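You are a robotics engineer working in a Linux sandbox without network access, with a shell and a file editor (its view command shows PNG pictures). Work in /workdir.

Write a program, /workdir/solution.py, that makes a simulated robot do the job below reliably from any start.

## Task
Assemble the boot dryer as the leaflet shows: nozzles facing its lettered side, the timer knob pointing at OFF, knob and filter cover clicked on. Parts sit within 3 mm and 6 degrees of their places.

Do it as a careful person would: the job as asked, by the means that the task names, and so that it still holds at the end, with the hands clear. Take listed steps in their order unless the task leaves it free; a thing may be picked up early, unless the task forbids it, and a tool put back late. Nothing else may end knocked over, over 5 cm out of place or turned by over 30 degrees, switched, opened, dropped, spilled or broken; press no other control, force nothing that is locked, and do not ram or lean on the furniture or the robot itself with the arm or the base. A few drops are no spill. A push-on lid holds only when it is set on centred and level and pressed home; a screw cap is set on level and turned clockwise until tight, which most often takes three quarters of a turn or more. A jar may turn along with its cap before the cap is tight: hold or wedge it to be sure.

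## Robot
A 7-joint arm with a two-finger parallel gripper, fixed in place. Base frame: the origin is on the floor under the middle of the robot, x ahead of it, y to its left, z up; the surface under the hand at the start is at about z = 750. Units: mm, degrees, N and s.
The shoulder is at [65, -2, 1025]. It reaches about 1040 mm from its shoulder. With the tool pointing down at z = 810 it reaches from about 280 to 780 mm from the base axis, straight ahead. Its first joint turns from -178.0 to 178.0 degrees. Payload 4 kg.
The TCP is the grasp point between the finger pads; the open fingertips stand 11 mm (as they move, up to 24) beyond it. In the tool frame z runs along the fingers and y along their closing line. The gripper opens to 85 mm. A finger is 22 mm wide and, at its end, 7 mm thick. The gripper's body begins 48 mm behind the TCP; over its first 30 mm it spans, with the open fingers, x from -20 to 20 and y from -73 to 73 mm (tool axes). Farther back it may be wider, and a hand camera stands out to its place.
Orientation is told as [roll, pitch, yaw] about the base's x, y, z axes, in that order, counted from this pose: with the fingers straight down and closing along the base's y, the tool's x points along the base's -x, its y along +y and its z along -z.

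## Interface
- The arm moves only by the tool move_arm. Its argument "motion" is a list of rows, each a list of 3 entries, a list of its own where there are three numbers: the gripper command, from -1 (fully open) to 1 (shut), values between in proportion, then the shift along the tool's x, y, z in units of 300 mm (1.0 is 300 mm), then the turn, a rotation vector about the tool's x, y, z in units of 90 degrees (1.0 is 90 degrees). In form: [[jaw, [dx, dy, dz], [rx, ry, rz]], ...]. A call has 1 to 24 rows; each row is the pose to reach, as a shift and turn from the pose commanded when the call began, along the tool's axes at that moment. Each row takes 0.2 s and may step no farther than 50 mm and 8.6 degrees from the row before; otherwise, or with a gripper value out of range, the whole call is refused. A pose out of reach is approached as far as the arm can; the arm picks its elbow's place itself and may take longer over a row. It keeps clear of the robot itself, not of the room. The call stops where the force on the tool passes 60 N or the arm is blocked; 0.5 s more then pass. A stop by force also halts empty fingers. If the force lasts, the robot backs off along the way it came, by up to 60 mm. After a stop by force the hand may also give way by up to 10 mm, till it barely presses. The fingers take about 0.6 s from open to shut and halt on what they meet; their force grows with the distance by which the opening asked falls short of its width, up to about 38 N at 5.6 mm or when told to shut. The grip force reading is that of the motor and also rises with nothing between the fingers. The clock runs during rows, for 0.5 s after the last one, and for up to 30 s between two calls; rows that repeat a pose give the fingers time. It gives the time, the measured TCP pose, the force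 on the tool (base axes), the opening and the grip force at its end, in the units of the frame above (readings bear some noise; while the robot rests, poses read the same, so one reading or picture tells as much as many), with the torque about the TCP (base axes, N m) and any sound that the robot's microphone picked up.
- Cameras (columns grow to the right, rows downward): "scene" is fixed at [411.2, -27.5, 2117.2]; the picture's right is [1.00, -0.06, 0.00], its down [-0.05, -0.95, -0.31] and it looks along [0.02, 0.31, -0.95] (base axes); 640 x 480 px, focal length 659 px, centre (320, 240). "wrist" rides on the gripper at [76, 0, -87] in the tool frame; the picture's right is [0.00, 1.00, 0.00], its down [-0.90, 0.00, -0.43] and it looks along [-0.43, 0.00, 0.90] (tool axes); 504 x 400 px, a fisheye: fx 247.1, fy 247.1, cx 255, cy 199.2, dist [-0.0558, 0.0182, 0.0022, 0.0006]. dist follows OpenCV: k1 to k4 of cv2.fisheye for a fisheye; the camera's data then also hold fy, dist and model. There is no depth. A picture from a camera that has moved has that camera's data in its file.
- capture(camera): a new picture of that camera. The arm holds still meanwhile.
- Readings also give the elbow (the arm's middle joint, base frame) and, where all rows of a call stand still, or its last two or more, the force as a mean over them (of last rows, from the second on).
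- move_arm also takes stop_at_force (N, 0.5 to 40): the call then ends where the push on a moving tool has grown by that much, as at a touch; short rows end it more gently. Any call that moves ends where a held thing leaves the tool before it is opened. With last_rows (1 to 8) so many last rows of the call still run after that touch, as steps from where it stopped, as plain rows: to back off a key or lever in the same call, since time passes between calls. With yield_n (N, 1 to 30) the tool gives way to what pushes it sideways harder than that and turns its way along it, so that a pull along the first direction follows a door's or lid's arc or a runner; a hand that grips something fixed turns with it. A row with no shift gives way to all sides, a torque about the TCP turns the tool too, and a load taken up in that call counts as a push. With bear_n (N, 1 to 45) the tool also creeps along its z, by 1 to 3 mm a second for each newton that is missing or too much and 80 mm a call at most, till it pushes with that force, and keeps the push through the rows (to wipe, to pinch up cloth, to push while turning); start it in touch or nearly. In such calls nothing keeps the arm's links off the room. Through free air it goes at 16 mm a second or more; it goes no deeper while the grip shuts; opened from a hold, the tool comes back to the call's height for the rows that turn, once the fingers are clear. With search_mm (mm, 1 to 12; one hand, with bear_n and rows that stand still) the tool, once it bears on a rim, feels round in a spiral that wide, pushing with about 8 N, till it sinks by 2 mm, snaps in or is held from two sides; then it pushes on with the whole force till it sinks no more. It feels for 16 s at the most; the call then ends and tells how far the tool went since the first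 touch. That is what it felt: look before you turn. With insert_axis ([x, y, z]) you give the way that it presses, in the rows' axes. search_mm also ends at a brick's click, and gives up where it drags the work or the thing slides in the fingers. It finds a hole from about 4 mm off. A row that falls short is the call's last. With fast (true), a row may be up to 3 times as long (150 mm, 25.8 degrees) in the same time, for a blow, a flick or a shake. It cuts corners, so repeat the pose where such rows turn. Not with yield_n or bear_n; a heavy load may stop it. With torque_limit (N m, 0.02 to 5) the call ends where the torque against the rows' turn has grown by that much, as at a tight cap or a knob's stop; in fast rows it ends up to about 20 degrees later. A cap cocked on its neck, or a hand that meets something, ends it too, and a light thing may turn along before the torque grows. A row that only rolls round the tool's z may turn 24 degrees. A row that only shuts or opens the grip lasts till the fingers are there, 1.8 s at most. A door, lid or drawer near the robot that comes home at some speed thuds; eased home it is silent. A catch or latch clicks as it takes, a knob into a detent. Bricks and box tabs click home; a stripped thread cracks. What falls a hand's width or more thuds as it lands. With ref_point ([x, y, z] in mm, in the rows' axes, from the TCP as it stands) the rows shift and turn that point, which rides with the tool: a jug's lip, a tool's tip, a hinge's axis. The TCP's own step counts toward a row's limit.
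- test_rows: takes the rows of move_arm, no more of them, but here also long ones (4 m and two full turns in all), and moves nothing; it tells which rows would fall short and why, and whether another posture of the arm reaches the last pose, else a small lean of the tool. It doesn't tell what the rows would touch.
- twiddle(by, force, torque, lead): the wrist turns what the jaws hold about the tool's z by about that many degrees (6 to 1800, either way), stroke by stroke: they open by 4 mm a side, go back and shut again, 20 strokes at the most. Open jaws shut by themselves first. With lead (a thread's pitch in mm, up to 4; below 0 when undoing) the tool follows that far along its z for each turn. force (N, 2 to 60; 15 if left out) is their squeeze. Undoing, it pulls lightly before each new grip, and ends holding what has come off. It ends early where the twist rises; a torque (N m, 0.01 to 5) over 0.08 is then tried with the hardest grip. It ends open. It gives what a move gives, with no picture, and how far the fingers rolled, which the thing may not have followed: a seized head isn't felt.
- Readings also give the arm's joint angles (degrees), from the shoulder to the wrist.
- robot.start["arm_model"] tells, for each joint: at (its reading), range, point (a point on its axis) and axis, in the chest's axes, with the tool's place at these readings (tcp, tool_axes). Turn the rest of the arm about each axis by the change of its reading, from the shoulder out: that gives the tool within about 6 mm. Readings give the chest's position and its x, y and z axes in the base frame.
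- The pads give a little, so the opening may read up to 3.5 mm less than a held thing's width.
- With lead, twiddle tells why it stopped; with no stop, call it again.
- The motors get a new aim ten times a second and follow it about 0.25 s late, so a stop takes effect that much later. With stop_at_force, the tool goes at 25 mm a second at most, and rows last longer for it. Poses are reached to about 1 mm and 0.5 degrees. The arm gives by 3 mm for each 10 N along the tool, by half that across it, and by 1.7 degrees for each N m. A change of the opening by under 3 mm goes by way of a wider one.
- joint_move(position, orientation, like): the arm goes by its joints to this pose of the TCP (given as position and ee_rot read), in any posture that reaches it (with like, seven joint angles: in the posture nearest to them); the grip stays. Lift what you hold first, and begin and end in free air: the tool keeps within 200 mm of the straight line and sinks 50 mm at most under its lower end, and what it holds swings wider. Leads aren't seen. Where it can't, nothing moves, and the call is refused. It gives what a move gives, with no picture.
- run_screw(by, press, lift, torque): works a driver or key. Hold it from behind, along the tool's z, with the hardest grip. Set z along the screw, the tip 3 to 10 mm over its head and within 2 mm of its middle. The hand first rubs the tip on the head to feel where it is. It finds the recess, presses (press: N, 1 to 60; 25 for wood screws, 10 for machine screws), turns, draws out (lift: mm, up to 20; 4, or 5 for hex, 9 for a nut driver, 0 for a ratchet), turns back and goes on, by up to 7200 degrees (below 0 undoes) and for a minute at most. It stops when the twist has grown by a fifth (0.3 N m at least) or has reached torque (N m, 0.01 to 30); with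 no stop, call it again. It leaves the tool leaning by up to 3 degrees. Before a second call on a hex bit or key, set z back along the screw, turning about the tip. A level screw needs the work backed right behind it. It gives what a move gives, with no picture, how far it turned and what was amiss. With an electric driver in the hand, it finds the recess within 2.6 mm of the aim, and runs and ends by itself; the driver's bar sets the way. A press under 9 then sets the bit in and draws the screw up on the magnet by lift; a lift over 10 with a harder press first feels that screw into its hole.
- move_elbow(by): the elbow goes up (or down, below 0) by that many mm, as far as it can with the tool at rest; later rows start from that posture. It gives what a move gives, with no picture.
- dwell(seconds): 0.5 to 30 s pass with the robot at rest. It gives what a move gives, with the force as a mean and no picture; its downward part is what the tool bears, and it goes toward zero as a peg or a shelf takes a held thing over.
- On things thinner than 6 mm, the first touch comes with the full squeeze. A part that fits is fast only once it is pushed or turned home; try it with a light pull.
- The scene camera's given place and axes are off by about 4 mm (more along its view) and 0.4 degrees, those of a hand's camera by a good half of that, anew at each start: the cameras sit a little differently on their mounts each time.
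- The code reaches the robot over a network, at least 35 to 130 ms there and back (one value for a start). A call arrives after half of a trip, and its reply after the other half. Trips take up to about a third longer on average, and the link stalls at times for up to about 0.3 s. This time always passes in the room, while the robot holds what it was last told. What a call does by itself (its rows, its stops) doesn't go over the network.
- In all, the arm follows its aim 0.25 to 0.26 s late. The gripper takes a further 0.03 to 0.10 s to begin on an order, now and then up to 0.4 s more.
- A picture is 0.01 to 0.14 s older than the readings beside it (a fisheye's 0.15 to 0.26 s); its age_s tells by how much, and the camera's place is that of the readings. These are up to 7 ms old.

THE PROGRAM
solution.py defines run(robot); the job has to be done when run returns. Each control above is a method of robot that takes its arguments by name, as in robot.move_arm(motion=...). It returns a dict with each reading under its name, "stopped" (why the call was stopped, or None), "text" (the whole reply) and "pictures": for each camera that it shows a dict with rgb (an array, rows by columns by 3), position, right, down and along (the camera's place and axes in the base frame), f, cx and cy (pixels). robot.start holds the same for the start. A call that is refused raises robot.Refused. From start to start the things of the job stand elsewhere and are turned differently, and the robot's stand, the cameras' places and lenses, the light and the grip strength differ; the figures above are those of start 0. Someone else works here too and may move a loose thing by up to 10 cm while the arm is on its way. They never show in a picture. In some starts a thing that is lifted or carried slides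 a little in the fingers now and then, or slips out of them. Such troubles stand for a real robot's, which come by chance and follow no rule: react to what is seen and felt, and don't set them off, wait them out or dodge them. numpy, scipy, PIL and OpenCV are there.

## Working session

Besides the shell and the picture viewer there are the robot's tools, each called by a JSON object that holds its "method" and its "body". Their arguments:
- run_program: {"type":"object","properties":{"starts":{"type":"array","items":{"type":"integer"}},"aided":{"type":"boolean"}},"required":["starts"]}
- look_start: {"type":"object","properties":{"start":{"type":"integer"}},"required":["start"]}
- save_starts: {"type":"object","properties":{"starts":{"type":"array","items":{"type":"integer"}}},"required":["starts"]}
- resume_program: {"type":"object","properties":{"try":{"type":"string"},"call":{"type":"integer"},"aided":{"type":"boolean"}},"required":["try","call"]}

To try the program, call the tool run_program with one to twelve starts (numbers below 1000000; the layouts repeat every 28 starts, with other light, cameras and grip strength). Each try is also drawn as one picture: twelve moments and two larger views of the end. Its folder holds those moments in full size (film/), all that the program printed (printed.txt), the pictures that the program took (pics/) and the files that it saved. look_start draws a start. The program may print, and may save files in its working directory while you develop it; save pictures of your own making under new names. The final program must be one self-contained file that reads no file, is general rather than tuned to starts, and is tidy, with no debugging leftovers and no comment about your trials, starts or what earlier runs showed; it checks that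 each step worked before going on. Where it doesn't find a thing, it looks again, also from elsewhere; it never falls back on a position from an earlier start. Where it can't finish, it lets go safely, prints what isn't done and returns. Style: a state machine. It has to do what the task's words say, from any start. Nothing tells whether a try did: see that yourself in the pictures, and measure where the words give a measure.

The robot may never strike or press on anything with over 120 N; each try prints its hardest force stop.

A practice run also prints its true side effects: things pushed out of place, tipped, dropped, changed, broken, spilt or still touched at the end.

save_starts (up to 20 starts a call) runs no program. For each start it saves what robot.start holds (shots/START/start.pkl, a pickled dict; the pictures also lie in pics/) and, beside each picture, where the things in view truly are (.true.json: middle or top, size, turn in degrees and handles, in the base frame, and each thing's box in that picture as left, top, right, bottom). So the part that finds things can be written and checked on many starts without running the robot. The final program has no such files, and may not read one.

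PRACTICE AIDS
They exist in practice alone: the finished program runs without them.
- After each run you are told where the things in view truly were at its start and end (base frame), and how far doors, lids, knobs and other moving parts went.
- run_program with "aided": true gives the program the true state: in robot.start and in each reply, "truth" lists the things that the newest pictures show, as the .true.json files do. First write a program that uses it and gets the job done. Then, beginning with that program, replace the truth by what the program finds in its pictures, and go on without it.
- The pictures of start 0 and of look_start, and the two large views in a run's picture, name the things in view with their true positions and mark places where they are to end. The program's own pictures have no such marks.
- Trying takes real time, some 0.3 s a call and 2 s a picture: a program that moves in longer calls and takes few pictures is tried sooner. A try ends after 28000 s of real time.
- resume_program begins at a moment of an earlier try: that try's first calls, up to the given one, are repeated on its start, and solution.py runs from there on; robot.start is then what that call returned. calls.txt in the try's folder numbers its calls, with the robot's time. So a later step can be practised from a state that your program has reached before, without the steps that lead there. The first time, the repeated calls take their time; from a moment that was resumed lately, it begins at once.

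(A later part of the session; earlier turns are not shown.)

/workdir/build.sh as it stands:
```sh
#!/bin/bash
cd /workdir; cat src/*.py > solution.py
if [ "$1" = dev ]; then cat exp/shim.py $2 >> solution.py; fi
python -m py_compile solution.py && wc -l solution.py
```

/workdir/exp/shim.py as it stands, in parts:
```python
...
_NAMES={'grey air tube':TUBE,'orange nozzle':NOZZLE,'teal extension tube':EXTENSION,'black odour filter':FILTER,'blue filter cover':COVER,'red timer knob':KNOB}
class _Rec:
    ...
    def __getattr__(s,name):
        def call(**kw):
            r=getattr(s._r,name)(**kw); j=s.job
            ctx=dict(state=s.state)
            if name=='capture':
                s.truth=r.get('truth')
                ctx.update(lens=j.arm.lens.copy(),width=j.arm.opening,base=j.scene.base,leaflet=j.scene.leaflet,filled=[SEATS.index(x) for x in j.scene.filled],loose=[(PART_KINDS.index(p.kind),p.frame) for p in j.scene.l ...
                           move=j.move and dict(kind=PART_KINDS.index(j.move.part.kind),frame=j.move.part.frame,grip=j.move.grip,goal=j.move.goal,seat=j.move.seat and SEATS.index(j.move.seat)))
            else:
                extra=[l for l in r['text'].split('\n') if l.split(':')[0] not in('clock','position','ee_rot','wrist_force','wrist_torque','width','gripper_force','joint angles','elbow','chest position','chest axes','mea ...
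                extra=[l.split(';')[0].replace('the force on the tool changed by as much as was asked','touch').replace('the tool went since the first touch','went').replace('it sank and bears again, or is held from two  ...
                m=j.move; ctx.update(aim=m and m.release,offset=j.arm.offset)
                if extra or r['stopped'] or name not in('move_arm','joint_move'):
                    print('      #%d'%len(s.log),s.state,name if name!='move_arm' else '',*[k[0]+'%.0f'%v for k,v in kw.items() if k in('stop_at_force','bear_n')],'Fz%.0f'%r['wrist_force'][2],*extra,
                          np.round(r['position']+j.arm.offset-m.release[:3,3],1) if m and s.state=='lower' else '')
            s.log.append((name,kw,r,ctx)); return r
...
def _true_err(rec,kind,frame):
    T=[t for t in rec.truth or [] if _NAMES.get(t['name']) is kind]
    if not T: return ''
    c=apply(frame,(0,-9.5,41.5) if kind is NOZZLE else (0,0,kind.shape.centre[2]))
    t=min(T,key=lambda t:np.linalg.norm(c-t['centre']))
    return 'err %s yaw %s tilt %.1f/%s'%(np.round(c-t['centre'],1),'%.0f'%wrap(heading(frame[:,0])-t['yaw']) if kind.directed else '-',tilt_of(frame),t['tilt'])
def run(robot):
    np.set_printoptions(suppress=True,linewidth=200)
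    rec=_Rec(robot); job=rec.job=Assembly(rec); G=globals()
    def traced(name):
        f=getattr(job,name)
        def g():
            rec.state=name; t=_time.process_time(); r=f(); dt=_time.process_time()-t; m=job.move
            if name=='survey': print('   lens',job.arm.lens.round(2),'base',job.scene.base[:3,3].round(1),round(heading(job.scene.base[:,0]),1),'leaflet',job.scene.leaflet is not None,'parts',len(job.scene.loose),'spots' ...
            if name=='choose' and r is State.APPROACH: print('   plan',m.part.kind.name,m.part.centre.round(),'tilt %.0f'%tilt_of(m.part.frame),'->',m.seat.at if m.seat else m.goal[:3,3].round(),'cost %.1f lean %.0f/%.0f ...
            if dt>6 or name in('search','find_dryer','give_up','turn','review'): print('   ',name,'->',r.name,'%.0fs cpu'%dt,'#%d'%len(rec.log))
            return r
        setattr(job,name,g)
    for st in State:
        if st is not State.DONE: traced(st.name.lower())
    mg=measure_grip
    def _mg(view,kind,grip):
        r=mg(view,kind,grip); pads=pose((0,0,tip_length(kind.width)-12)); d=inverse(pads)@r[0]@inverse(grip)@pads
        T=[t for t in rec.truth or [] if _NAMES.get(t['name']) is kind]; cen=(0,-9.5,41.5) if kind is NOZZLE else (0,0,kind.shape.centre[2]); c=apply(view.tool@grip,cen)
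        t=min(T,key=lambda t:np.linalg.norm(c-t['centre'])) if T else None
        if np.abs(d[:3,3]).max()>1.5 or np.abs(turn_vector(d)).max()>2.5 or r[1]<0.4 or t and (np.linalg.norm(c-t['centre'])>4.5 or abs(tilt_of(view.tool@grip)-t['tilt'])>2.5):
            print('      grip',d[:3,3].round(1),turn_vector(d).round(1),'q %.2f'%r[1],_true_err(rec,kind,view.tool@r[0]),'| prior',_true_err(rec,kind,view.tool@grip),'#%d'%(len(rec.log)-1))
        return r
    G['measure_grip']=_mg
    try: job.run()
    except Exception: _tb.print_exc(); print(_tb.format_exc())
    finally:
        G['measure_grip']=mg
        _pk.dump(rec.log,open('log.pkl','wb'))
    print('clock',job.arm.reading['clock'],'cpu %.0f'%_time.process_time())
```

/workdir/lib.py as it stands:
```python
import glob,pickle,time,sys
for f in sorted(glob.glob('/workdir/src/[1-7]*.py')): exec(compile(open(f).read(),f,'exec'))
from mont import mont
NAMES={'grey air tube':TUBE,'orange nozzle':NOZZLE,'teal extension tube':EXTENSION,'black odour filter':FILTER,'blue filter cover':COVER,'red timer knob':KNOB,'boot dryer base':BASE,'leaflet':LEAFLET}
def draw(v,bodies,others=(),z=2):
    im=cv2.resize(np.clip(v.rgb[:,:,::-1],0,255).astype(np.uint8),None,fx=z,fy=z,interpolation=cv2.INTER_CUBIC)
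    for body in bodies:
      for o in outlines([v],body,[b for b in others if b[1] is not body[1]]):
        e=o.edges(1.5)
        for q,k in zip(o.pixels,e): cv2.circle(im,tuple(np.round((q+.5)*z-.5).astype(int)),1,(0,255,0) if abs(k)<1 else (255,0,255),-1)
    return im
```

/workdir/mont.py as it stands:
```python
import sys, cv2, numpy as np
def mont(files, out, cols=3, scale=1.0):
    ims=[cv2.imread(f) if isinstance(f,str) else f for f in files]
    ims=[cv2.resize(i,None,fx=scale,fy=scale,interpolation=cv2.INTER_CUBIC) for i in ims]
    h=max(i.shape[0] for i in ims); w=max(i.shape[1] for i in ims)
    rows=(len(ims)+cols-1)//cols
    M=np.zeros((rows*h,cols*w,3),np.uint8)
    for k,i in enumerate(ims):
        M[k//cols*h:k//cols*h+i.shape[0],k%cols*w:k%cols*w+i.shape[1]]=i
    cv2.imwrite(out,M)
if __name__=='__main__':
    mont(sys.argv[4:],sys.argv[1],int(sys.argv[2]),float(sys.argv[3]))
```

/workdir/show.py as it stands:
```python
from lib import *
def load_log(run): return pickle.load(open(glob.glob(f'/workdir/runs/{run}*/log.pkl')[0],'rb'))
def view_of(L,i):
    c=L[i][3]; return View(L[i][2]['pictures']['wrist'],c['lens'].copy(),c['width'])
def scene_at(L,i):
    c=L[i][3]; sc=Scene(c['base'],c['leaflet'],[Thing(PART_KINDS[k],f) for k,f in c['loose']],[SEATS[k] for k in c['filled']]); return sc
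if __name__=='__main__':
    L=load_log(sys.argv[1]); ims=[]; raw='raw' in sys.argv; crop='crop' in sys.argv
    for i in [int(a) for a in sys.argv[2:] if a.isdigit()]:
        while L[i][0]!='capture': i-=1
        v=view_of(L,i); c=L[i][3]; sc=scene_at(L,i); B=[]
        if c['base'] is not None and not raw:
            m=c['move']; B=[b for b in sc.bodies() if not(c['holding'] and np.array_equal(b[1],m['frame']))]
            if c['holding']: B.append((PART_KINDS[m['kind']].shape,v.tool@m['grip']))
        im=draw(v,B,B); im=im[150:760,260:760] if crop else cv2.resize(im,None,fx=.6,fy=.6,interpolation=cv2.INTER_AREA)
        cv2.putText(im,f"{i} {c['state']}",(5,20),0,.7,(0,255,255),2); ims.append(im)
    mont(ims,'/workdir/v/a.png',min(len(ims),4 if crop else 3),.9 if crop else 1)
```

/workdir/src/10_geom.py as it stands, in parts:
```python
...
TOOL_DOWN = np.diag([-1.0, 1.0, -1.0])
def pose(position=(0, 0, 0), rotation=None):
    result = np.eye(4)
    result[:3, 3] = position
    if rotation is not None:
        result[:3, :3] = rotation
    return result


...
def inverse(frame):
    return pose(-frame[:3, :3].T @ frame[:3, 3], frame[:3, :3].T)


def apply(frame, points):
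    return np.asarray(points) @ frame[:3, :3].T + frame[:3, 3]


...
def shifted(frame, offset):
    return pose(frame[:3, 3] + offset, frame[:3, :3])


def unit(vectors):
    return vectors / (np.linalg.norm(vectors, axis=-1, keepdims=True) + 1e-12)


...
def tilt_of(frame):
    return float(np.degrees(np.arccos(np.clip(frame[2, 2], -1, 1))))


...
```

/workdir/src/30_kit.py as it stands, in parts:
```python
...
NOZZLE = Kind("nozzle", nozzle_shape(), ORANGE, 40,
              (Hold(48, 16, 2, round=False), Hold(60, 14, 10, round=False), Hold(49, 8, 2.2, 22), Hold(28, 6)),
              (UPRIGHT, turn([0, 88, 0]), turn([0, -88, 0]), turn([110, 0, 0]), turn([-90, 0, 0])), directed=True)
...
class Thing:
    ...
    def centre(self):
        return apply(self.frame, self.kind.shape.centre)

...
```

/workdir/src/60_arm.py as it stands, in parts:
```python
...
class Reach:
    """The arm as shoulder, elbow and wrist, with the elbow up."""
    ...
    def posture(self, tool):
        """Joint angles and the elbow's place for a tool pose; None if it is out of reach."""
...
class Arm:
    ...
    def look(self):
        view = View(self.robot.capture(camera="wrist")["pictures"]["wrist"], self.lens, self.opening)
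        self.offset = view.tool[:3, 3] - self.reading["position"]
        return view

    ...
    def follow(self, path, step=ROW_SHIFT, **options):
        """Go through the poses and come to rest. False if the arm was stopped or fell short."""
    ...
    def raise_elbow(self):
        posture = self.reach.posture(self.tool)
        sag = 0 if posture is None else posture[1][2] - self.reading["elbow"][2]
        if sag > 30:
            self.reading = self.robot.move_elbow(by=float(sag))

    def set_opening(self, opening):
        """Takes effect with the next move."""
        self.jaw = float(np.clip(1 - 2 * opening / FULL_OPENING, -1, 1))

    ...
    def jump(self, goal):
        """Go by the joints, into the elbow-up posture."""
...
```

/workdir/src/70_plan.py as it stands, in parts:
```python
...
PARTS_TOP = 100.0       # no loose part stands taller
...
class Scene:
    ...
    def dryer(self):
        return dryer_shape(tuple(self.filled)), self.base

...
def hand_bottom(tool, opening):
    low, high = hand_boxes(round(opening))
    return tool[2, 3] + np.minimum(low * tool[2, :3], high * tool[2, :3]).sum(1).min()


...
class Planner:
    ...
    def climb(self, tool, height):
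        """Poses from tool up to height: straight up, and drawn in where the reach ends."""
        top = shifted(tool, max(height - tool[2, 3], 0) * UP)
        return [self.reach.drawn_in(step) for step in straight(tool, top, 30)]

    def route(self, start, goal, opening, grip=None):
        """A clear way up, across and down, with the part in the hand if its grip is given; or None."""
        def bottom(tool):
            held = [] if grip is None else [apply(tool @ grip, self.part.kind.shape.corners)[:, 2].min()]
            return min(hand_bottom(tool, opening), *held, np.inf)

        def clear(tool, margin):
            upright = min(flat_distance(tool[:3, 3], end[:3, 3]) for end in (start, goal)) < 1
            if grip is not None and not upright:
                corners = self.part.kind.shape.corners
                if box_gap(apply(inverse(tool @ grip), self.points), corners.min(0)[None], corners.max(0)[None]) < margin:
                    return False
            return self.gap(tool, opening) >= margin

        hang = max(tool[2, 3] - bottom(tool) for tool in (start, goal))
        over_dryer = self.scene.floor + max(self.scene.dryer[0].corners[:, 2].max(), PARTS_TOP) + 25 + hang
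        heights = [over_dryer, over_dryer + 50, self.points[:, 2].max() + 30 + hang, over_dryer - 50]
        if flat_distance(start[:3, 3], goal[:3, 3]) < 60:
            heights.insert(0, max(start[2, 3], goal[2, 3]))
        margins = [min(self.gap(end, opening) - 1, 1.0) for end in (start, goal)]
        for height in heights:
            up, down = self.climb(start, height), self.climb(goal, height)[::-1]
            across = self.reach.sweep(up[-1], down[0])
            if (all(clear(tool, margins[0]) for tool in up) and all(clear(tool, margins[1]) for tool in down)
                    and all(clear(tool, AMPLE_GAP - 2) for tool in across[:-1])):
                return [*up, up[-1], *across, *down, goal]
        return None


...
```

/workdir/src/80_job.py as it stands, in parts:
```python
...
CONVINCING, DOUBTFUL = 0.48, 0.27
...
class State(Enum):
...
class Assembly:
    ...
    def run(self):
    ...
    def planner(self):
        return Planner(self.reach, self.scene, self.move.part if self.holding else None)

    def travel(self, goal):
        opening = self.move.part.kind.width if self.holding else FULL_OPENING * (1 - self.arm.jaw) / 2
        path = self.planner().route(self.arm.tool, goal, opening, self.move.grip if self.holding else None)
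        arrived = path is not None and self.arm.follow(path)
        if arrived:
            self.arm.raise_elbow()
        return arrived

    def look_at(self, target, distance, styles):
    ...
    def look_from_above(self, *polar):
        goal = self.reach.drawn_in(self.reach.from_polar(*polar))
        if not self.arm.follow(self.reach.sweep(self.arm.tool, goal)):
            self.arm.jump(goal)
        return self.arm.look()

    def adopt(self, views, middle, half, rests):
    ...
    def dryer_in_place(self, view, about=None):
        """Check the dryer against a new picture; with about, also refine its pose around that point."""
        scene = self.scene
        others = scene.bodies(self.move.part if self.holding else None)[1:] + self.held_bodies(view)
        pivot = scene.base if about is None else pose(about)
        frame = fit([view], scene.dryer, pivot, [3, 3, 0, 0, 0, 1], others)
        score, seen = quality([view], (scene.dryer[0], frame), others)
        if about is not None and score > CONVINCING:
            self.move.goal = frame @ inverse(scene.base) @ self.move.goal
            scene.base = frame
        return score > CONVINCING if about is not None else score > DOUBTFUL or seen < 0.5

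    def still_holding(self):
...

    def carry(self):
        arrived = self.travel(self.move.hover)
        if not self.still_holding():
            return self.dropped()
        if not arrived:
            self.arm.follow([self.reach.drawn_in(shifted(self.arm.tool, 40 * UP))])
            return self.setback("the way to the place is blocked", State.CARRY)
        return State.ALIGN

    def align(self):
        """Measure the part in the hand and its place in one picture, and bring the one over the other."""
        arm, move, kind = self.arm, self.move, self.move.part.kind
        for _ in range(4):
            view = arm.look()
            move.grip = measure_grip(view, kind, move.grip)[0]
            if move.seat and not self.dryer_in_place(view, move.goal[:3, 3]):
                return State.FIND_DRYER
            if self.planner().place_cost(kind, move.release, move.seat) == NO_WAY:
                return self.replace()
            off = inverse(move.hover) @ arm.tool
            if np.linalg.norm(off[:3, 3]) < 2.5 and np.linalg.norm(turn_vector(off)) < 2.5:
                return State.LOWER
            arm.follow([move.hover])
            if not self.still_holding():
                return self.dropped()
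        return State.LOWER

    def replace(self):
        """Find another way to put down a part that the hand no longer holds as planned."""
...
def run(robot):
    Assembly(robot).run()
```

{"method": "run_program", "body": {"starts": [2], "aided": true}}

```text
start 2: the program ran to its end; ended at 768 s after 259 calls; force stops 0; side effects: none; picture: runs/014_start2/film.png
truly, at the start (base frame, mm): boot dryer base middle [535.0, 266.0, 787.0], turned -129.0 degrees; grey air tube middle [384.0, 340.0, 798.0], turned 48.0 degrees; orange nozzle middle [216.0, 276.0, 792.0], turned 150.0 degrees; grey air tube middle [718.0, 184.0, 798.0], turned 96.0 degrees; orange nozzle middle [601.0, -3.0, 792.0], turned 34.0 degrees; grey air tube middle [209.0, 425.0, 798.0], turned -127.0 degrees; teal extension tube middle [292.0, 565.0, 783.0], turned -5.0 degrees; orange nozzle middle [365.0, 446.0, 792.0], turned -179.0 degrees; grey air tube middle [743.0, 93.0, 798.0], turned -15.0 degrees; teal extension tube middle [825.0, 164.0, 783.0], turned -91.0 degrees; orange nozzle middle [631.0, 112.0, 792.0], turned 137.0 degrees; black odour filter middle [367.0, 180.0, 767.0], turned -44.0 degrees; blue filter cover middle [497.0, 45.0, 762.0], turned 9.0 degrees; red timer knob middle [424.0, 106.0, 759.0], turned -62.0 degrees
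truly, at the end (base frame, mm): boot dryer base middle [535.0, 266.0, 787.0], turned -129.0 degrees; grey air tube middle [518.0, 176.0, 852.0], turned 25.0 degrees; orange nozzle middle [216.0, 276.0, 792.0], turned 150.0 degrees; grey air tube middle [552.0, 356.0, 852.0], turned 101.0 degrees; orange nozzle middle [601.0, -3.0, 792.0], turned 34.0 degrees; grey air tube middle [451.0, 231.0, 852.0], turned 179.0 degrees; teal extension tube middle [292.0, 565.0, 783.0], turned -5.0 degrees; orange nozzle middle [365.0, 446.0, 792.0], turned -179.0 degrees; grey air tube middle [618.0, 300.0, 852.0], turned -9.0 degrees; teal extension tube middle [581.0, 402.0, 768.0], turned 53.0 degrees; orange nozzle middle [631.0, 112.0, 792.0], turned 137.0 degrees; blue filter cover middle [563.0, 243.0, 828.0], turned -45.0 degrees; red timer knob middle [504.0, 291.0, 812.0], turned -129.0 degrees
dryer -> CARRY 17s cpu #201
      grip [-1.4  0.   0.5] [-0.2 -3.5  0. ] q 0.43 err [-6.1 -1.8 -5.7] yaw - tilt 3.7/7 | prior err [-4.3 -1.1 -4.9] yaw - tilt 0.3/7 #202
Setback: the dryer had to be found again.
    find_dryer -> CARRY 17s cpu #207
      grip [-0.2  0.4  0.1] [-1.2  0.2  0. ] q 0.57 err [-4.7 -1.8 -6.7] yaw - tilt 0.8/11 | prior err [-4.9 -1.2 -6.5] yaw - tilt 0.3/11 #208
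Setback: the dryer had to be found again.
    find_dryer -> CARRY 18s cpu #213
      #214 carry move_elbow Fz-0 
      grip [ 1.8  0.  -0.8] [-0.1  4.4  0. ] q 0.30 err [-3.3 -0.9 -5.8] yaw - tilt 4.5/11 | prior err [-5.6 -1.7 -7.1] yaw - tilt 0.2/11 #215
Setback: the dryer had to be found again.
    find_dryer -> CARRY 16s cpu #220
      grip [-2.1  0.2  0.7] [-0.7 -5.5  0. ] q 0.41 err [-6.1 -2.6 -6.3] yaw - tilt 5.6/6 | prior err [-3.5 -1.2 -5.2] yaw - tilt 0.5/6 #221
Setback: the dryer had to be found again.
    find_dryer -> CARRY 19s cpu #226
      grip [-0.2 -0.1  0.1] [0.2 0.2 0. ] q 0.32 err [-5.1 -2.1 -7.1] yaw - tilt 0.1/12 | prior err [-5.1 -2.2 -6.9] yaw - tilt 0.3/12 #227
      #231 find_dryer move_elbow Fz0 
Setback: the dryer had to be found again.
    find_dryer -> CARRY 19s cpu #233
      grip [ 1.5  0.  -0.8] [-0.1  2.9  0. ] q 0.34 err [-4.1 -1.8 -5.4] yaw - tilt 2.7/11 | prior err [-5.7 -2.3 -6.6] yaw - tilt 0.2/11 #234
      #238 find_dryer move_elbow Fz0 
Setback: the dryer had to be found again.
    find_dryer -> CARRY 18s cpu #240
      #241 carry move_elbow Fz1 out of reach, approached as far as the arm can: row 1 
      grip [-1.6  0.1  0.6] [ 0.  -3.3  0. ] q 0.43 err [-5.8 -2.4 -6.4] yaw - tilt 3.3/9 | prior err [-4.  -1.6 -5.3] yaw - tilt 0.1/9 #242
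      #246 find_dryer move_elbow Fz0 
Setback: the dryer had to be found again.
    find_dryer -> CARRY 17s cpu #248
      grip [-0.1 -0.  -0. ] [ 0.  -0.2 -0. ] q 0.41 err [-5.3 -2.9 -6.9] yaw - tilt 0.2/12 | prior err [-5.1 -2.9 -6.9] yaw - tilt 0.0/12 #249
      #253 find_dryer move_elbow Fz0 
Setback: the dryer had to be found again.
    find_dryer -> GIVE_UP 15s cpu #255
      #255 give_up  Fz0 out of reach, approached as far as the arm can: row 7 (row 7: joint 1 at its end (1 is at the shoulder) 
      #256 give_up  s4 Fz-0 out of reach, approached as far as the arm can: row 2 (row 2: joint 1 at its end (1 is at the shoulder) 
      #257 give_up  Fz-1 heard: thud 
Not done: extension tube, extension tube, nozzle, nozzle, nozzle, nozzle.
    give_up -> WITHDRAW 0s cpu #259
clock 767.5 cpu 262
```

```bash
cd /workdir && head -c 5000 runs/014_start2/printed.txt
```

```text
      #23 survey move_elbow Fz-0 
      #27 survey move_elbow Fz0 
   lens [ 0.91  0.49  2.78 -0.25  0.14 -0.11 -0.13] base [535.2 267.  748.2] -129.1 leaflet True parts 12 spots 300 clutter 3420
    survey -> CHOOSE 14s cpu #29
   plan odour filter [367. 181. 765.] tilt 0 -> (0, 36) cost 2.3 lean 0/0 open 64 #29
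Fitted: odour filter (1 of 13).
   plan filter cover [497.  46. 761.] tilt 0 -> (0, 36) cost 1.0 lean 0/0 open 81 #45
      #55 lower  s5 Fz-2 heard: snap stop 19: touch [-0.   0.2  1. ]
Fitted: filter cover (2 of 13).
   plan timer knob [424. 107. 757.] tilt 0 -> (0, -40) cost 1.0 lean 0/0 open 56 #59
   plan timer knob [424. 106. 756.] tilt 0 -> (0, -40) cost 0.9 lean 0/0 open 56 #62
      grip [-0.3  0.4  0.2] [ 0.2 -0.3 -0. ] q 0.64 err [-2.2  1.2 -4.4] yaw -1 tilt 0.7/1 | prior err [-1.7  1.5 -4.3] yaw -1 tilt 0.4/1 #70
      grip [ 0.2 -0.  -0.2] [ 0.4 -0.3  0. ] q 0.58 err [-1.9  0.9 -3.9] yaw -0 tilt 0.4/1 | prior err [-2.1  0.8 -4.2] yaw -0 tilt 0.3/1 #72
      #74 lower  s5 Fz1 stop 8: touch [ 0.5 -1.9  9.8]
      #75 lower  b8 Fz1 went: [-2.1, 1.6, -11.4] heard: snap stop 4: sank [-1.6  0.1 -1.7]
Fitted: timer knob (3 of 13).
   plan air tube [744.  94. 796.] tilt 0 -> (-80, 43) cost 0.0 lean 0/0 open 62 #79
Fitted: air tube (4 of 13).
   plan air tube [719. 185. 796.] tilt 0 -> (-80, -43) cost 0.0 lean 0/0 open 62 #96
Fitted: air tube (5 of 13).
   plan air tube [385. 341. 796.] tilt 0 -> (80, 43) cost 0.0 lean 0/0 open 62 #111
Fitted: air tube (6 of 13).
    search -> CHOOSE 10s cpu #141
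   plan air tube [209. 427. 796.] tilt 0 -> (80, -43) cost 0.0 lean 0/0 open 62 #141
      #143 approach move_elbow Fz-0 
Fitted: air tube (7 of 13).
   plan extension tube [826. 165. 781.] tilt 0 -> (-80, 43) cost 0.9 lean 20/20 open 62 #161
      grip [-3.6  0.2  1.2] [ 0.  -6.6 -0. ] q 0.34 err [-3.8 -1.1 -4. ] yaw - tilt 6.4/0 | prior err [ 0.   0.7 -1.8] yaw - tilt 0.2/0 #169
      grip [-2.2  0.1  0.8] [ 0.2 -4.8  0. ] q 0.40 err [-6.  -1.9 -5.1] yaw - tilt 5.0/6 | prior err [-3.4 -0.9 -3.7] yaw - tilt 0.4/6 #171
Setback: the dryer had to be found again.
    find_dryer -> CARRY 17s cpu #176
      grip [-0.2 -0.4  0.1] [0.9 0.1 0. ] q 0.45 err [-5.8 -1.2 -5.9] yaw - tilt 0.8/11 | prior err [-5.6 -1.7 -5.7] yaw - tilt 0.1/11 #177
Setback: the dryer had to be found again.
    find_dryer -> CARRY 16s cpu #182
      grip [ 0.9  0.2 -0.4] [-0.4  1.8 -0. ] q 0.43 err [-4.7 -0.6 -6. ] yaw - tilt 2.1/12 | prior err [-5.7 -0.8 -6.7] yaw - tilt 0.4/12 #183
Setback: the dryer had to be found again.
    find_dryer -> CARRY 16s cpu #188
      grip [-0.8  0.2  0.3] [-0.4 -1.2 -0. ] q 0.51 err [-5.4 -2.1 -5.7] yaw - tilt 0.9/10 | prior err [-4.7 -1.5 -5.2] yaw - tilt 0.5/10 #189
Setback: the dryer had to be found again.
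    find_dryer -> CARRY 18s cpu #194
      #195 carry move_elbow Fz-1 
      grip [ 1.   0.  -0.3] [-0.3  3.2 -0. ] q 0.33 err [-3.2 -0.8 -5.3] yaw - tilt 3.1/11 | prior err [-4.7 -1.3 -5.8] yaw - tilt 0.1/11 #196
Setback: the dryer had to be found again.
    find_dryer -> CARRY 17s cpu #201
      grip [-1.4  0.   0.5] [-0.2 -3.5  0. ] q 0.43 err [-6.1 -1.8 -5.7] yaw - tilt 3.7/7 | prior err [-4.3 -1.1 -4.9] yaw - tilt 0.3/7 #202
Setback: the dryer had to be found again.
    find_dryer -> CARRY 17s cpu #207
      grip [-0.2  0.4  0.1] [-1.2  0.2  0. ] q 0.57 err [-4.7 -1.8 -6.7] yaw - tilt 0.8/11 | prior err [-4.9 -1.2 -6.5] yaw - tilt 0.3/11 #208
Setback: the dryer had to be found again.
    find_dryer -> CARRY 18s cpu #213
      #214 carry move_elbow Fz-0 
      grip [ 1.8  0.  -0.8] [-0.1  4.4  0. ] q 0.30 err [-3.3 -0.9 -5.8] yaw - tilt 4.5/11 | prior err [-5.6 -1.7 -7.1] yaw - tilt 0.2/11 #215
Setback: the dryer had to be found again.
    find_dryer -> CARRY 16s cpu #220
      grip [-2.1  0.2  0.7] [-0.7 -5.5  0. ] q 0.41 err [-6.1 -2.6 -6.3] yaw - tilt 5.6/6 | prior err [-3.5 -1.2 -5.2] yaw - tilt 0.5/6 #221
Setback: the dryer had to be found again.
    find_dryer -> CARRY 19s cpu #226
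      grip [-0.2 -0.1  0.1] [0.2 0.2 0. ] q 0.32 err [-5.1 -2.1 -7.1] yaw - tilt 0.1/12 | prior err [-5.1 -2.2 -6.9] yaw - tilt 0.3/12 #227
      #231 find_dryer move_elbow Fz0 
Setback: the dryer had to be found again.
    find_dryer -> CARRY 19s cpu #233
      grip [ 1.5  0.  -0.8] [-0.1  2.9  0. ] q 0.34 err [-4.1 -1.8 -5.4] yaw - tilt 2.7/11 | prior err [-5.7 -2.3 -6.6] yaw - tilt 0.2/11 #234
      #238 find_dryer move_elbow Fz0 
Setback: the dryer had to be found again.
    find_dryer -> CARRY 18s cpu #240
      #241 carry move_elbow Fz1 out of reach, approached as far as the arm can: row 1 
      grip [-1.6  0.1  0.6] [ 0.  -3.3  0. ] q 0.43 err [-5.8 -2.4 -6.4] yaw - tilt 3.3/9 | prior err [-4.  -1.6 -5.3] yaw - tilt 0.1/9 #242
      #246 find_dryer move_elbow Fz0 
Setback: the dryer had to be found again.
    find_dryer -> CARRY 17s cpu #248
      grip [-0.1 -0.  -0. ] [ 0.  -0.2 -0. ] q 0.41 err [-5.3 -2.9 -6.9] yaw - tilt 0.2/12 | prior err [-5.1 -2.9 -6.9] yaw - tilt 0.0/12 #249
      #253 find_dry
```

```bash
cd /workdir && python show.py 014 169 171 177 crop && cp v/a.png v/b.png && python show.py 014 169 171 177 raw && python mont.py v/c.png 1 1 v/b.png v/a.png
```

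```text
(no output)
```

View /workdir/v/c.png

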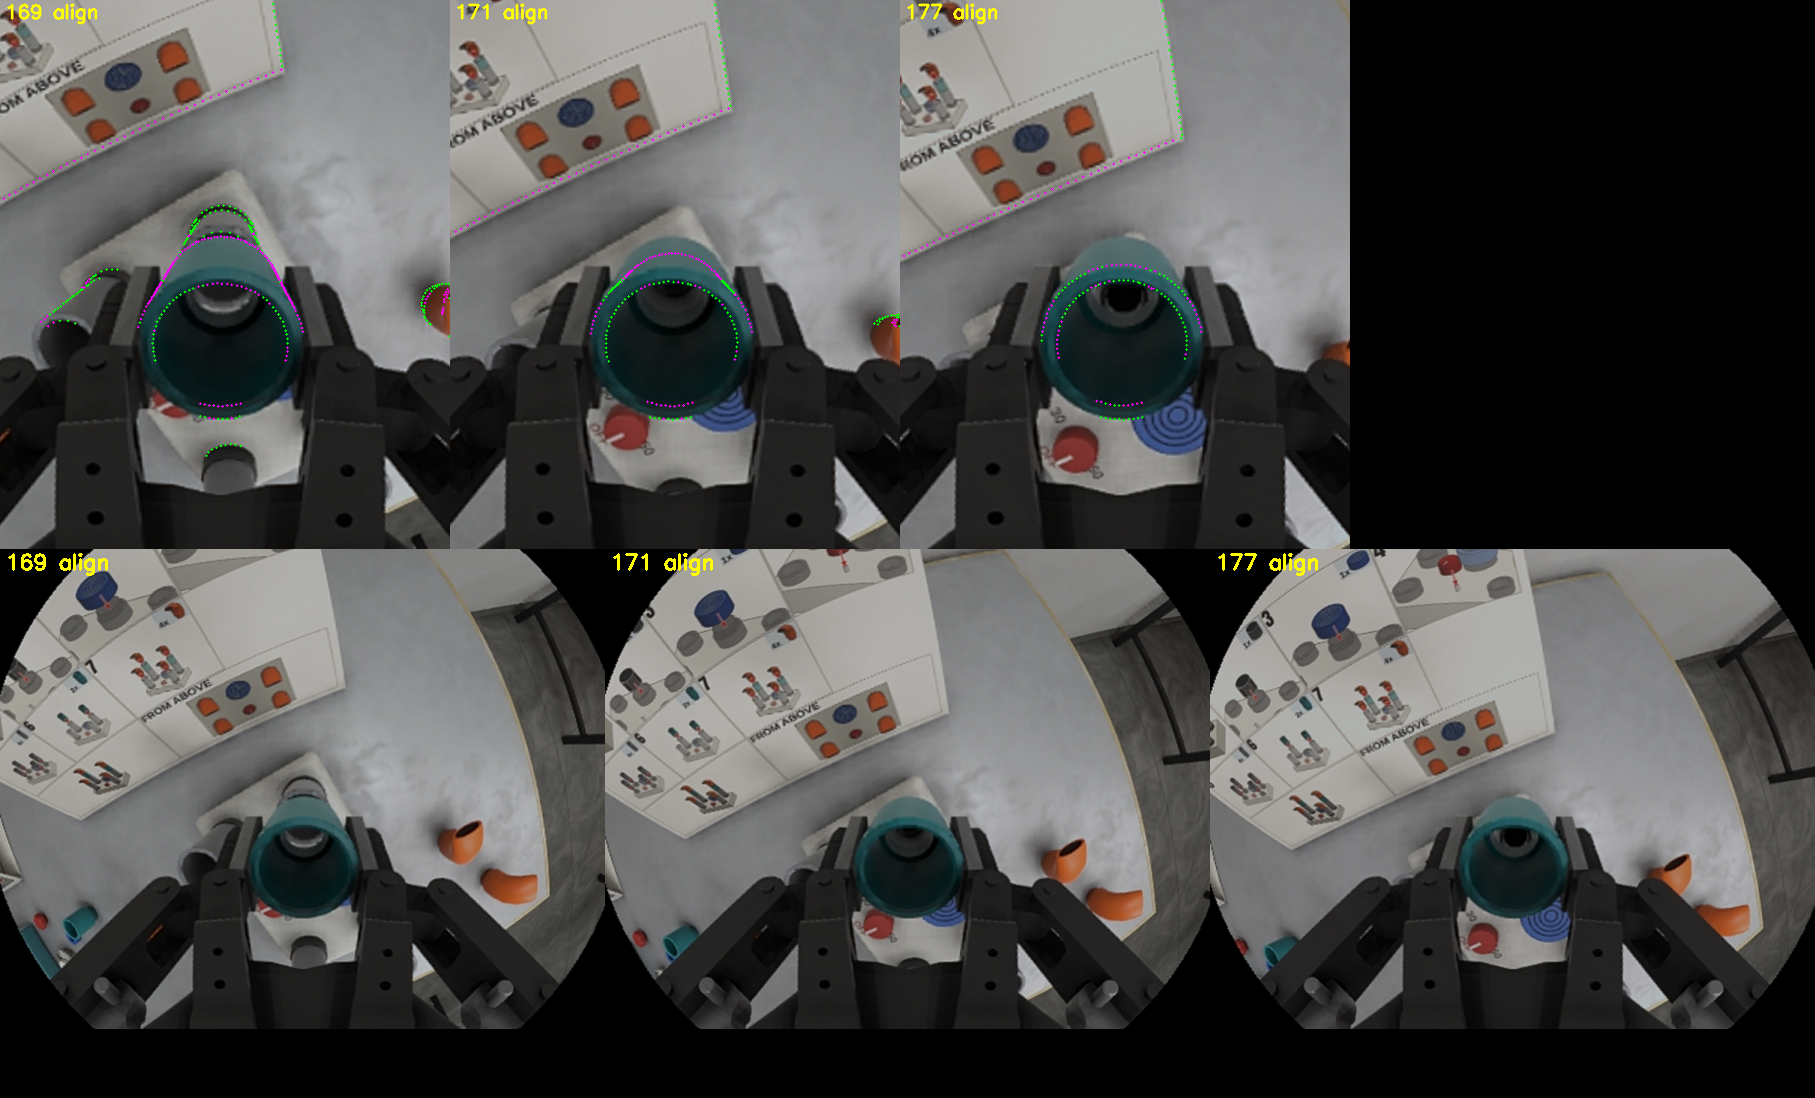

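```bash
cd /workdir && python - <<'E'
from show import *
np.set_printoptions(suppress=True,linewidth=200)
L=load_log('014'); R=Reach(L[0][2])
print(L[0][2].keys()); print(L[0][2]['arm_model']['range'])
for i,e in enumerate(L):
    if e[0] in('move_arm','joint_move','move_elbow') and (i<32 or e[3]['state'] in('carry','find_dryer','give_up','search','approach')) and (i<45 or i>120) and not 180<i<225:
        r=e[2]; T=pose(r['position'],Rotation.from_euler("xyz", r["ee_rot"], degrees=True).as_matrix() @ TOOL_DOWN); p=R.posture(T)
        print(i,e[0][:9],e[3]['state'][:6],np.round(r['joint angles']).astype(int),'model',None if p is None else (p[0].round().astype(int).tolist(),round(p[1][2]-r['elbow'][2])))
E
```

```text
dict_keys(['stopped', 'text', 'clock', 'position', 'ee_rot', 'wrist_force', 'wrist_torque', 'width', 'gripper_force', 'joint angles', 'elbow', 'chest position', 'chest axes', 'truth', 'pictures', 'arm_model'])
[[-175.0, 175.0], [-126.0, 126.0], [-175.0, 175.0], [2.0, 145.0], [-175.0, 175.0], [-117.0, 117.0], [-175.0, 175.0]]
2 move_arm unfold [-21  22 -62  77  19  93 141] model ([20, 12, 0, 78, 0, 90, 160], 18)
3 joint_mov unfold [  8  -2 -12 103   0  48   1] model ([21, -2, 0, 103, 0, 48, 0], 0)
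4 move_arm find_b [  7  -1 -12 106  -2  45   2] model ([20, -1, 0, 107, -1, 45, 1], 1)
6 move_arm survey [ 10  13 -24  91   7  62  94] model ([29, 12, 0, 92, 0, 62, 100], 5)
8 move_arm survey [ 27   0 -26 108   0  46   0] model ([53, 0, 0, 109, 1, 46, 0], -1)
10 move_arm survey [ 27  -7 -25 111  -5  60   6] model ([57, -7, 0, 112, 0, 60, 0], 0)
12 move_arm survey [  2  -8   1 112   0  61   1] model ([1, -8, 0, 112, 0, 61, 1], 0)
14 move_arm survey [  5  -1  -1 110  -1  46   1] model ([6, -1, 0, 110, -1, 46, 1], -1)
16 move_arm survey [  26   12   -5   91    1   62 -101] model ([30, 12, 0, 92, 0, 62, -100], 0)
18 move_arm survey [ 19  -4  -9 112  -2  47   2] model ([29, -4, 0, 112, 0, 47, 1], 3)
20 move_arm survey [ 23  11  -7 124   7  15  -7] model ([29, 11, 0, 124, 1, 15, -1], 1)
22 move_arm survey [-20  47 -56  85  20  56 117] model ([10, 35, 0, 87, -26, 59, 153], 57)
23 move_elbo survey [  5  35  -7  87 -22  57 150] model ([10, 35, 0, 87, -26, 59, 153], 2)
25 move_arm survey [ 56  35  39  89 -23  56   0] model ([32, 32, 0, 88, 4, 53, -22], 18)
26 move_arm survey [  87   53   75   89  -36   63 -103] model ([49, 34, 0, 87, 26, 58, -153], 98)
27 move_elbo survey [  65   36   27   88    8   55 -138] model ([49, 34, 0, 87, 26, 58, -153], 4)
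29 move_arm approa [ 21  20 -12 117   6  44  -6] model ([31, 19, 0, 117, 0, 44, -1], 0)
30 move_arm approa [ 22  22 -11 118   6  41  -7] model ([30, 21, 0, 118, 0, 41, -1], 0)
37 move_arm carry [21 41 -8 75  5 64 -9] model ([26, 41, 0, 75, 0, 64, -5], 3)
128 move_arm search [  9   0  -5 133  -2  22   3] model ([14, 0, 0, 133, -1, 22, 2], 0)
130 move_arm search [ -9   4   6 123 -23  54 144] model ([-14, 4, 0, 123, -23, 53, 143], -1)
132 move_arm search [ 18   2  -8 123  10  49 -55] model ([26, 2, 0, 123, 10, 49, -55], 2)
133 move_arm search [  32    5  -12  122   23   54 -142] model ([43, 5, 0, 122, 22, 54, -141], -2)
135 move_arm search [ 18  -4   1 128  -6  52  38] model ([17, -4, 0, 128, -6, 52, 38], 0)
136 move_arm search [ 14  -4  18 130 -18  60 160] model ([-4, -3, 0, 130, -20, 60, 161], 2)
138 move_arm search [ 32  -4 -32 128   5  55 -58] model ([67, -4, 0, 128, 8, 55, -62], -1)
139 move_arm search [  37   -3  -58  129   18   58 -157] model ([99, -3, 0, 130, 20, 60, -162], -1)
141 move_arm approa [ 30  48 -77  92  47  79 -38] model ([71, 25, 0, 94, 0, 62, 4], 91)
142 move_arm approa [ 30  51 -74  96  51  74 -41] model ([71, 28, 0, 98, 0, 54, 4], 103)
143 move_elbo approa [ 60  29 -16  97   9  55  -4] model ([71, 28, 0, 98, 0, 54, 4], 0)
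150 move_arm carry [32 26  2 96  0 59 -9] model ([31, 26, 0, 95, 0, 59, -10], 0)
161 move_arm approa [12 56  2 51 -4 53  6] model ([11, 56, 0, 51, -2, 53, 4], -3)
168 move_arm carry [31 33  3 76  2 51 -9] model ([30, 33, 0, 76, 4, 51, -11], 1)
172 move_arm find_d [ 28   2  -1 108   0  46   1] model ([29, 2, 0, 108, 0, 46, 0], 1)
174 move_arm find_d [26 11 -6 91  2 62 96] model ([32, 11, 0, 92, 1, 62, 97], 0)
176 move_arm carry [41 28 16 90 -7 32 -3] model ([31, 28, 0, 90, 9, 32, -16], 2)
178 move_arm find_d [ 43   2  14 108  -1  46   1] model ([29, 2, 0, 108, 0, 46, 0], 2)
180 move_arm find_d [38 11  8 91 -2 63 99] model ([32, 11, 0, 91, 1, 63, 97], -2)
226 move_arm carry [ 63  35  54  92 -48  41  30] model ([29, 27, 0, 90, 4, 31, -10], 28)
228 move_arm find_d [110   2  85 109  -6  46   7] model ([29, 2, 0, 107, 0, 46, 0], -1)
230 move_arm find_d [154 -32  91  93  41  75  63] model ([32, 11, 0, 92, 1, 62, 97], 53)
231 move_elbo find_d [170 -14 131  93  14  63  88] model ([32, 11, 0, 92, 1, 62, 98], 6)
233 move_arm carry [176 -35 129  92  51  41 -45] model ([30, 27, 0, 90, 5, 31, -12], 27)
235 move_arm find_d [128 -17  84 110  28  50 -25] model ([29, 2, 0, 108, 0, 45, 1], 15)
237 move_arm find_d [156 -40  82  92  50  82  55] model ([32, 11, 0, 91, 1, 63, 97], 85)
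238 move_elbo find_d [166 -16 124  92  18  65  84] model ([32, 11, 0, 91, 1, 63, 97], 7)
240 move_arm carry [175 -37 127  88  49  46 -41] model ([29, 29, 0, 87, 3, 36, -9], 35)
241 move_elbo carry [175 -37 127  88  49  46 -41] model ([29, 29, 0, 87, 3, 36, -9], 32)
243 move_arm find_d [125 -13  85 109  22  49 -20] model ([30, 1, 0, 107, 0, 46, -1], 9)
245 move_arm find_d [156 -38  85  92  48  80  58] model ([31, 12, 0, 90, 1, 63, 98], 78)
246 move_elbo find_d [172 -14 134  92  14  64  88] model ([32, 12, 0, 90, 1, 63, 97], 6)
248 move_arm carry [175 -36 127  92  53  41 -46] model ([30, 27, 0, 90, 5, 30, -12], 27)
250 move_arm find_d [126 -15  84 109  26  50 -23] model ([29, 1, 0, 107, 0, 46, 1], 12)
252 move_arm find_d [156 -39  84  93  49  81  56] model ([31, 11, 0, 91, 1, 62, 98], 79)
253 move_elbo find_d [162 -18 118  93  20  65  82] model ([31, 11, 0, 91, 1, 63, 98], 10)
255 move_arm give_u [176 -32  90 102  45  74  35] model ([56, 10, 0, 100, 7, 58, 70], 54)
256 move_arm give_u [175 -31  91 102  45  72  35] model ([56, 10, 0, 101, 7, 57, 70], 51)
257 move_arm give_u [175 -31  91 102  45  72  35] model ([56, 10, 0, 101, 7, 57, 70], 51)
258 move_arm give_u [171 -27  85  96  40  79  39] model ([57, 6, 0, 94, 7, 67, 70], 42)
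```

```bash
cd /workdir && python - <<'E'
def sub(p,old,new):
    s=open(p).read(); assert s.count(old)==1,(p,old,s.count(old)); open(p,'w').write(s.replace(old,new))
sub('src/60_arm.py','''    def set_opening(self, opening):''','''    def mend_posture(self):
        """The elbow and the upper arm's roll drift in long moves. Only for use in free air."""
        self.raise_elbow()
        if abs(self.reading["joint angles"][2]) > 30:
            self.jump(self.tool)

    def set_opening(self, opening):''')
sub('src/70_plan.py','''    def route(self, start, goal, opening, grip=None):
        """A clear way up, across and down, with the part in the hand if its grip is given; or None."""
        def bottom(tool):
            held = [] if grip is None else [apply(tool @ grip, self.part.kind.shape.corners)[:, 2].min()]
            return min(hand_bottom(tool, opening), *held, np.inf)

''','''    def cruising_height(self, tool, opening, grip):
        """The height of the TCP at which the hand and its load pass over the dryer and the loose parts."""
        held = [] if grip is None else [apply(tool @ grip, self.part.kind.shape.corners)[:, 2].min()]
        hang = tool[2, 3] - min(hand_bottom(tool, opening), *held, np.inf)
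        return self.scene.floor + max(self.scene.dryer[0].corners[:, 2].max(), PARTS_TOP) + 25 + hang

    def sighting(self, move):
        """A pose high over a transfer's place, drawn back so that the load does not hide it."""
        tool, opening = move.hover, move.part.kind.width
        tool = shifted(tool, -70 * unit(tool[:3, 0] * (1, 1, 0)))
        return self.climb(tool, self.cruising_height(tool, opening, move.grip))[-1]

    def route(self, start, goal, opening, grip=None):
        """A clear way up and across, and one down; with the part in the hand if its grip is given. Or None."""
''')
sub('src/70_plan.py','''        hang = max(tool[2, 3] - bottom(tool) for tool in (start, goal))
        over_dryer = self.scene.floor + max(self.scene.dryer[0].corners[:, 2].max(), PARTS_TOP) + 25 + hang
        heights = [over_dryer, over_dryer + 50, self.points[:, 2].max() + 30 + hang, over_dryer - 50]
''','''        cruising = max(self.cruising_height(tool, opening, grip) for tool in (start, goal))
        heights = [cruising + extra for extra in (0, 50, 100, 150, 200, -50)]
''')
sub('src/70_plan.py','return [*up, up[-1], *across, *down, goal]','return [*up, up[-1], *across], [*down, goal]')
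sub('src/80_job.py','''        path = self.planner().route(self.arm.tool, goal, opening, self.move.grip if self.holding else None)
        arrived = path is not None and self.arm.follow(path)
        if arrived:
            self.arm.raise_elbow()
        return arrived
''','''        route = self.planner().route(self.arm.tool, goal, opening, self.move.grip if self.holding else None)
        if route is None or not self.arm.follow(route[0]):
            return False
        self.arm.mend_posture()
        return self.arm.follow(route[1])
''')
sub('src/80_job.py','''            self.arm.jump(goal)
        return self.arm.look()''','''            self.arm.jump(goal)
        self.arm.mend_posture()
        return self.arm.look()''')
sub('src/80_job.py','''        if about is not None and score > CONVINCING:
            self.move.goal = frame @ inverse(scene.base) @ self.move.goal
            scene.base = frame
        return score > CONVINCING if about is not None else score > DOUBTFUL or seen < 0.5
''','''        if about is not None and score > CONVINCING and seen > 0.4:
            self.move.goal = frame @ inverse(scene.base) @ self.move.goal
            scene.base = frame
        return score > DOUBTFUL or seen < 0.4
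''')
sub('src/80_job.py','''    def carry(self):
        arrived = self.travel(self.move.hover)
''','''    def carry(self):
        move = self.move
        if move.seat and self.travel(self.planner().sighting(move)):
            if not self.dryer_in_place(self.arm.look(), move.goal[:3, 3]):
                return State.FIND_DRYER
        arrived = self.arm.opening > move.part.kind.width - 8 and self.travel(move.hover)
''')
sub('src/80_job.py','''            if move.seat and not self.dryer_in_place(view, move.goal[:3, 3]):
                return State.FIND_DRYER
''','''            if move.seat:
                self.dryer_in_place(view, move.goal[:3, 3])
''')
s=open('exp/shim.py').read()
old=s[s.index("    def _mg(view"):s.index("    G['measure_grip']=_mg")]
new='''    def _mg(view,kind,grip):
        T=[t for t in rec.truth or [] if _NAMES.get(t['name']) is kind]; cen=(0,-9.5,41.5) if kind is NOZZLE else (0,0,kind.shape.centre[2]); c=apply(view.tool@grip,cen)
        t=min(T,key=lambda t:np.linalg.norm(c-t['centre'])) if T else None
        if t and (np.linalg.norm(c-t['centre'])>5 or abs(tilt_of(view.tool@grip)-t['tilt'])>2.5):
            d=view.tool[:3,:3].T@(t['centre']-c); print('      SLID',d.round(1),_true_err(rec,kind,view.tool@grip),'#%d'%(len(rec.log)-1))
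            if np.linalg.norm(d)>5: return shifted(grip,d*(1,0,1)),1
        return grip,1
'''
s=s.replace(old,new)
s=s.replace("if extra or r['stopped'] or name not in('move_arm','joint_move'):","if extra or r['stopped']:")
s=s.replace("    try: job.run()","    import builtins; G['print']=lambda *a: None if str(a[0]).startswith('Fitted') else builtins.print(*a)\n    try: job.run()")
s=s.replace("    print('clock'","    print('filled',len(job.scene.filled),'clock'")
open('exp/shim.py','w').write(s)
E
./build.sh dev
```

```text
1911 solution.py
```

{"method": "run_program", "body": {"starts": [2], "aided": true}}

```text
start 2: the program ran to its end; ended at 592 s after 327 calls; force stops 0; side effects: none; picture: runs/015_start2/film.png
truly, at the start (base frame, mm): boot dryer base middle [535.0, 266.0, 787.0], turned -129.0 degrees; grey air tube middle [384.0, 340.0, 798.0], turned 48.0 degrees; orange nozzle middle [216.0, 276.0, 792.0], turned 150.0 degrees; grey air tube middle [718.0, 184.0, 798.0], turned 96.0 degrees; orange nozzle middle [601.0, -3.0, 792.0], turned 34.0 degrees; grey air tube middle [209.0, 425.0, 798.0], turned -127.0 degrees; teal extension tube middle [292.0, 565.0, 783.0], turned -5.0 degrees; orange nozzle middle [365.0, 446.0, 792.0], turned -179.0 degrees; grey air tube middle [743.0, 93.0, 798.0], turned -15.0 degrees; teal extension tube middle [825.0, 164.0, 783.0], turned -91.0 degrees; orange nozzle middle [631.0, 112.0, 792.0], turned 137.0 degrees; black odour filter middle [367.0, 180.0, 767.0], turned -44.0 degrees; blue filter cover middle [497.0, 45.0, 762.0], turned 9.0 degrees; red timer knob middle [424.0, 106.0, 759.0], turned -62.0 degrees
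truly, at the end (base frame, mm): boot dryer base middle [535.0, 266.0, 787.0], turned -129.0 degrees; grey air tube middle [518.0, 177.0, 852.0], turned 25.0 degrees; orange nozzle middle [510.0, 183.0, 976.0], turned -129.0 degrees; grey air tube middle [552.0, 355.0, 852.0], turned 101.0 degrees; orange nozzle middle [611.0, 307.0, 976.0], turned -128.0 degrees; grey air tube middle [451.0, 231.0, 852.0], turned 179.0 degrees; teal extension tube middle [518.0, 177.0, 917.0], turned -60.0 degrees; orange nozzle middle [443.0, 237.0, 926.0], turned -128.0 degrees; grey air tube middle [619.0, 302.0, 852.0], turned -9.0 degrees; teal extension tube middle [619.0, 301.0, 917.0], turned -85.0 degrees; orange nozzle middle [544.0, 361.0, 926.0], turned -129.0 degrees; blue filter cover middle [563.0, 243.0, 828.0], turned -45.0 degrees; red timer knob middle [504.0, 291.0, 812.0], turned -128.0 degrees
   lens [ 0.89  0.52  1.94 -0.26  0.15 -0.13  0.04] base [535.1 267.  748.4] -129.1 leaflet True parts 13 spots 301 clutter 3512
    survey -> CHOOSE 14s cpu #32
   plan odour filter [367. 181. 766.] tilt 0 -> (0, 36) cost 2.3 lean 0/0 open 64 #32
   plan filter cover [497.  46. 761.] tilt 0 -> (0, 36) cost 1.0 lean 0/0 open 81 #51
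      #68 lower  s5 Fz1 stop 15: touch [-1.2  0.4  9.3]
      #69 lower  b8 Fz1 went: [2.3, 0.1, -7.9] heard: snap stop 4: sank [0.3 0.1 1.1]
   plan timer knob [424. 107. 757.] tilt 0 -> (0, -40) cost 1.0 lean 0/0 open 56 #73
   plan timer knob [424. 106. 757.] tilt 0 -> (0, -40) cost 0.9 lean 0/0 open 56 #78
      #94 lower  s5 Fz0 stop 10: touch [1.  0.  9.9]
      #95 lower  b8 Fz1 went: [-2.4, 0.1, -11.3] heard: snap stop 4: sank [-1.4  0.2 -1.4]
   plan air tube [744.  94. 796.] tilt 0 -> (-80, 43) cost 0.0 lean 0/0 open 62 #99
      #115 lower  s5 Fz1 stop 19: touch [-0.4  0.7  0.8]
   plan air tube [719. 185. 796.] tilt 0 -> (-80, -43) cost 0.0 lean 0/0 open 62 #119
      #138 lower  s5 Fz-0 stop 19: touch [-0.3  0.3  0.3]
   plan air tube [385. 341. 796.] tilt 0 -> (80, 43) cost 0.0 lean 0/0 open 62 #142
   plan air tube [208. 425. 796.] tilt 0 -> (80, -43) cost 0.0 lean 0/0 open 62 #165
   plan extension tube [826. 165. 781.] tilt 0 -> (-80, 43) cost 0.9 lean 20/20 open 62 #185
      #200 lower  s5 Fz0 stop 17: touch [0.1 1.1 1. ]
   plan extension tube [292. 566. 781.] tilt 0 -> (80, 43) cost 0.0 lean 0/0 open 62 #204
      #222 lower  s5 Fz0 stop 18: touch [1.2 0.3 0.6]
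   plan nozzle [632. 113. 790.] tilt 0 -> (-80, -43) cost 0.1 lean 0/0 open 64 #226
   plan nozzle [365. 447. 790.] tilt 0 -> (80, -43) cost 0.1 lean 0/0 open 64 #247
      #264 lower  s5 Fz-0 stop 17: touch [-0.7  0.4  2. ]
   plan nozzle [601.  -2. 791.] tilt 0 -> (-80, 43) cost 0.1 lean 0/0 open 64 #268
   plan nozzle [216. 276. 790.] tilt 0 -> (80, 43) cost 0.1 lean 0/0 open 64 #293
      #311 lower  s5 Fz1 stop 18: touch [-0.1  0.5  1.2]
The boot dryer is assembled.
    review -> WITHDRAW 1s cpu #326
filled 13 clock 591.6 cpu 31
```

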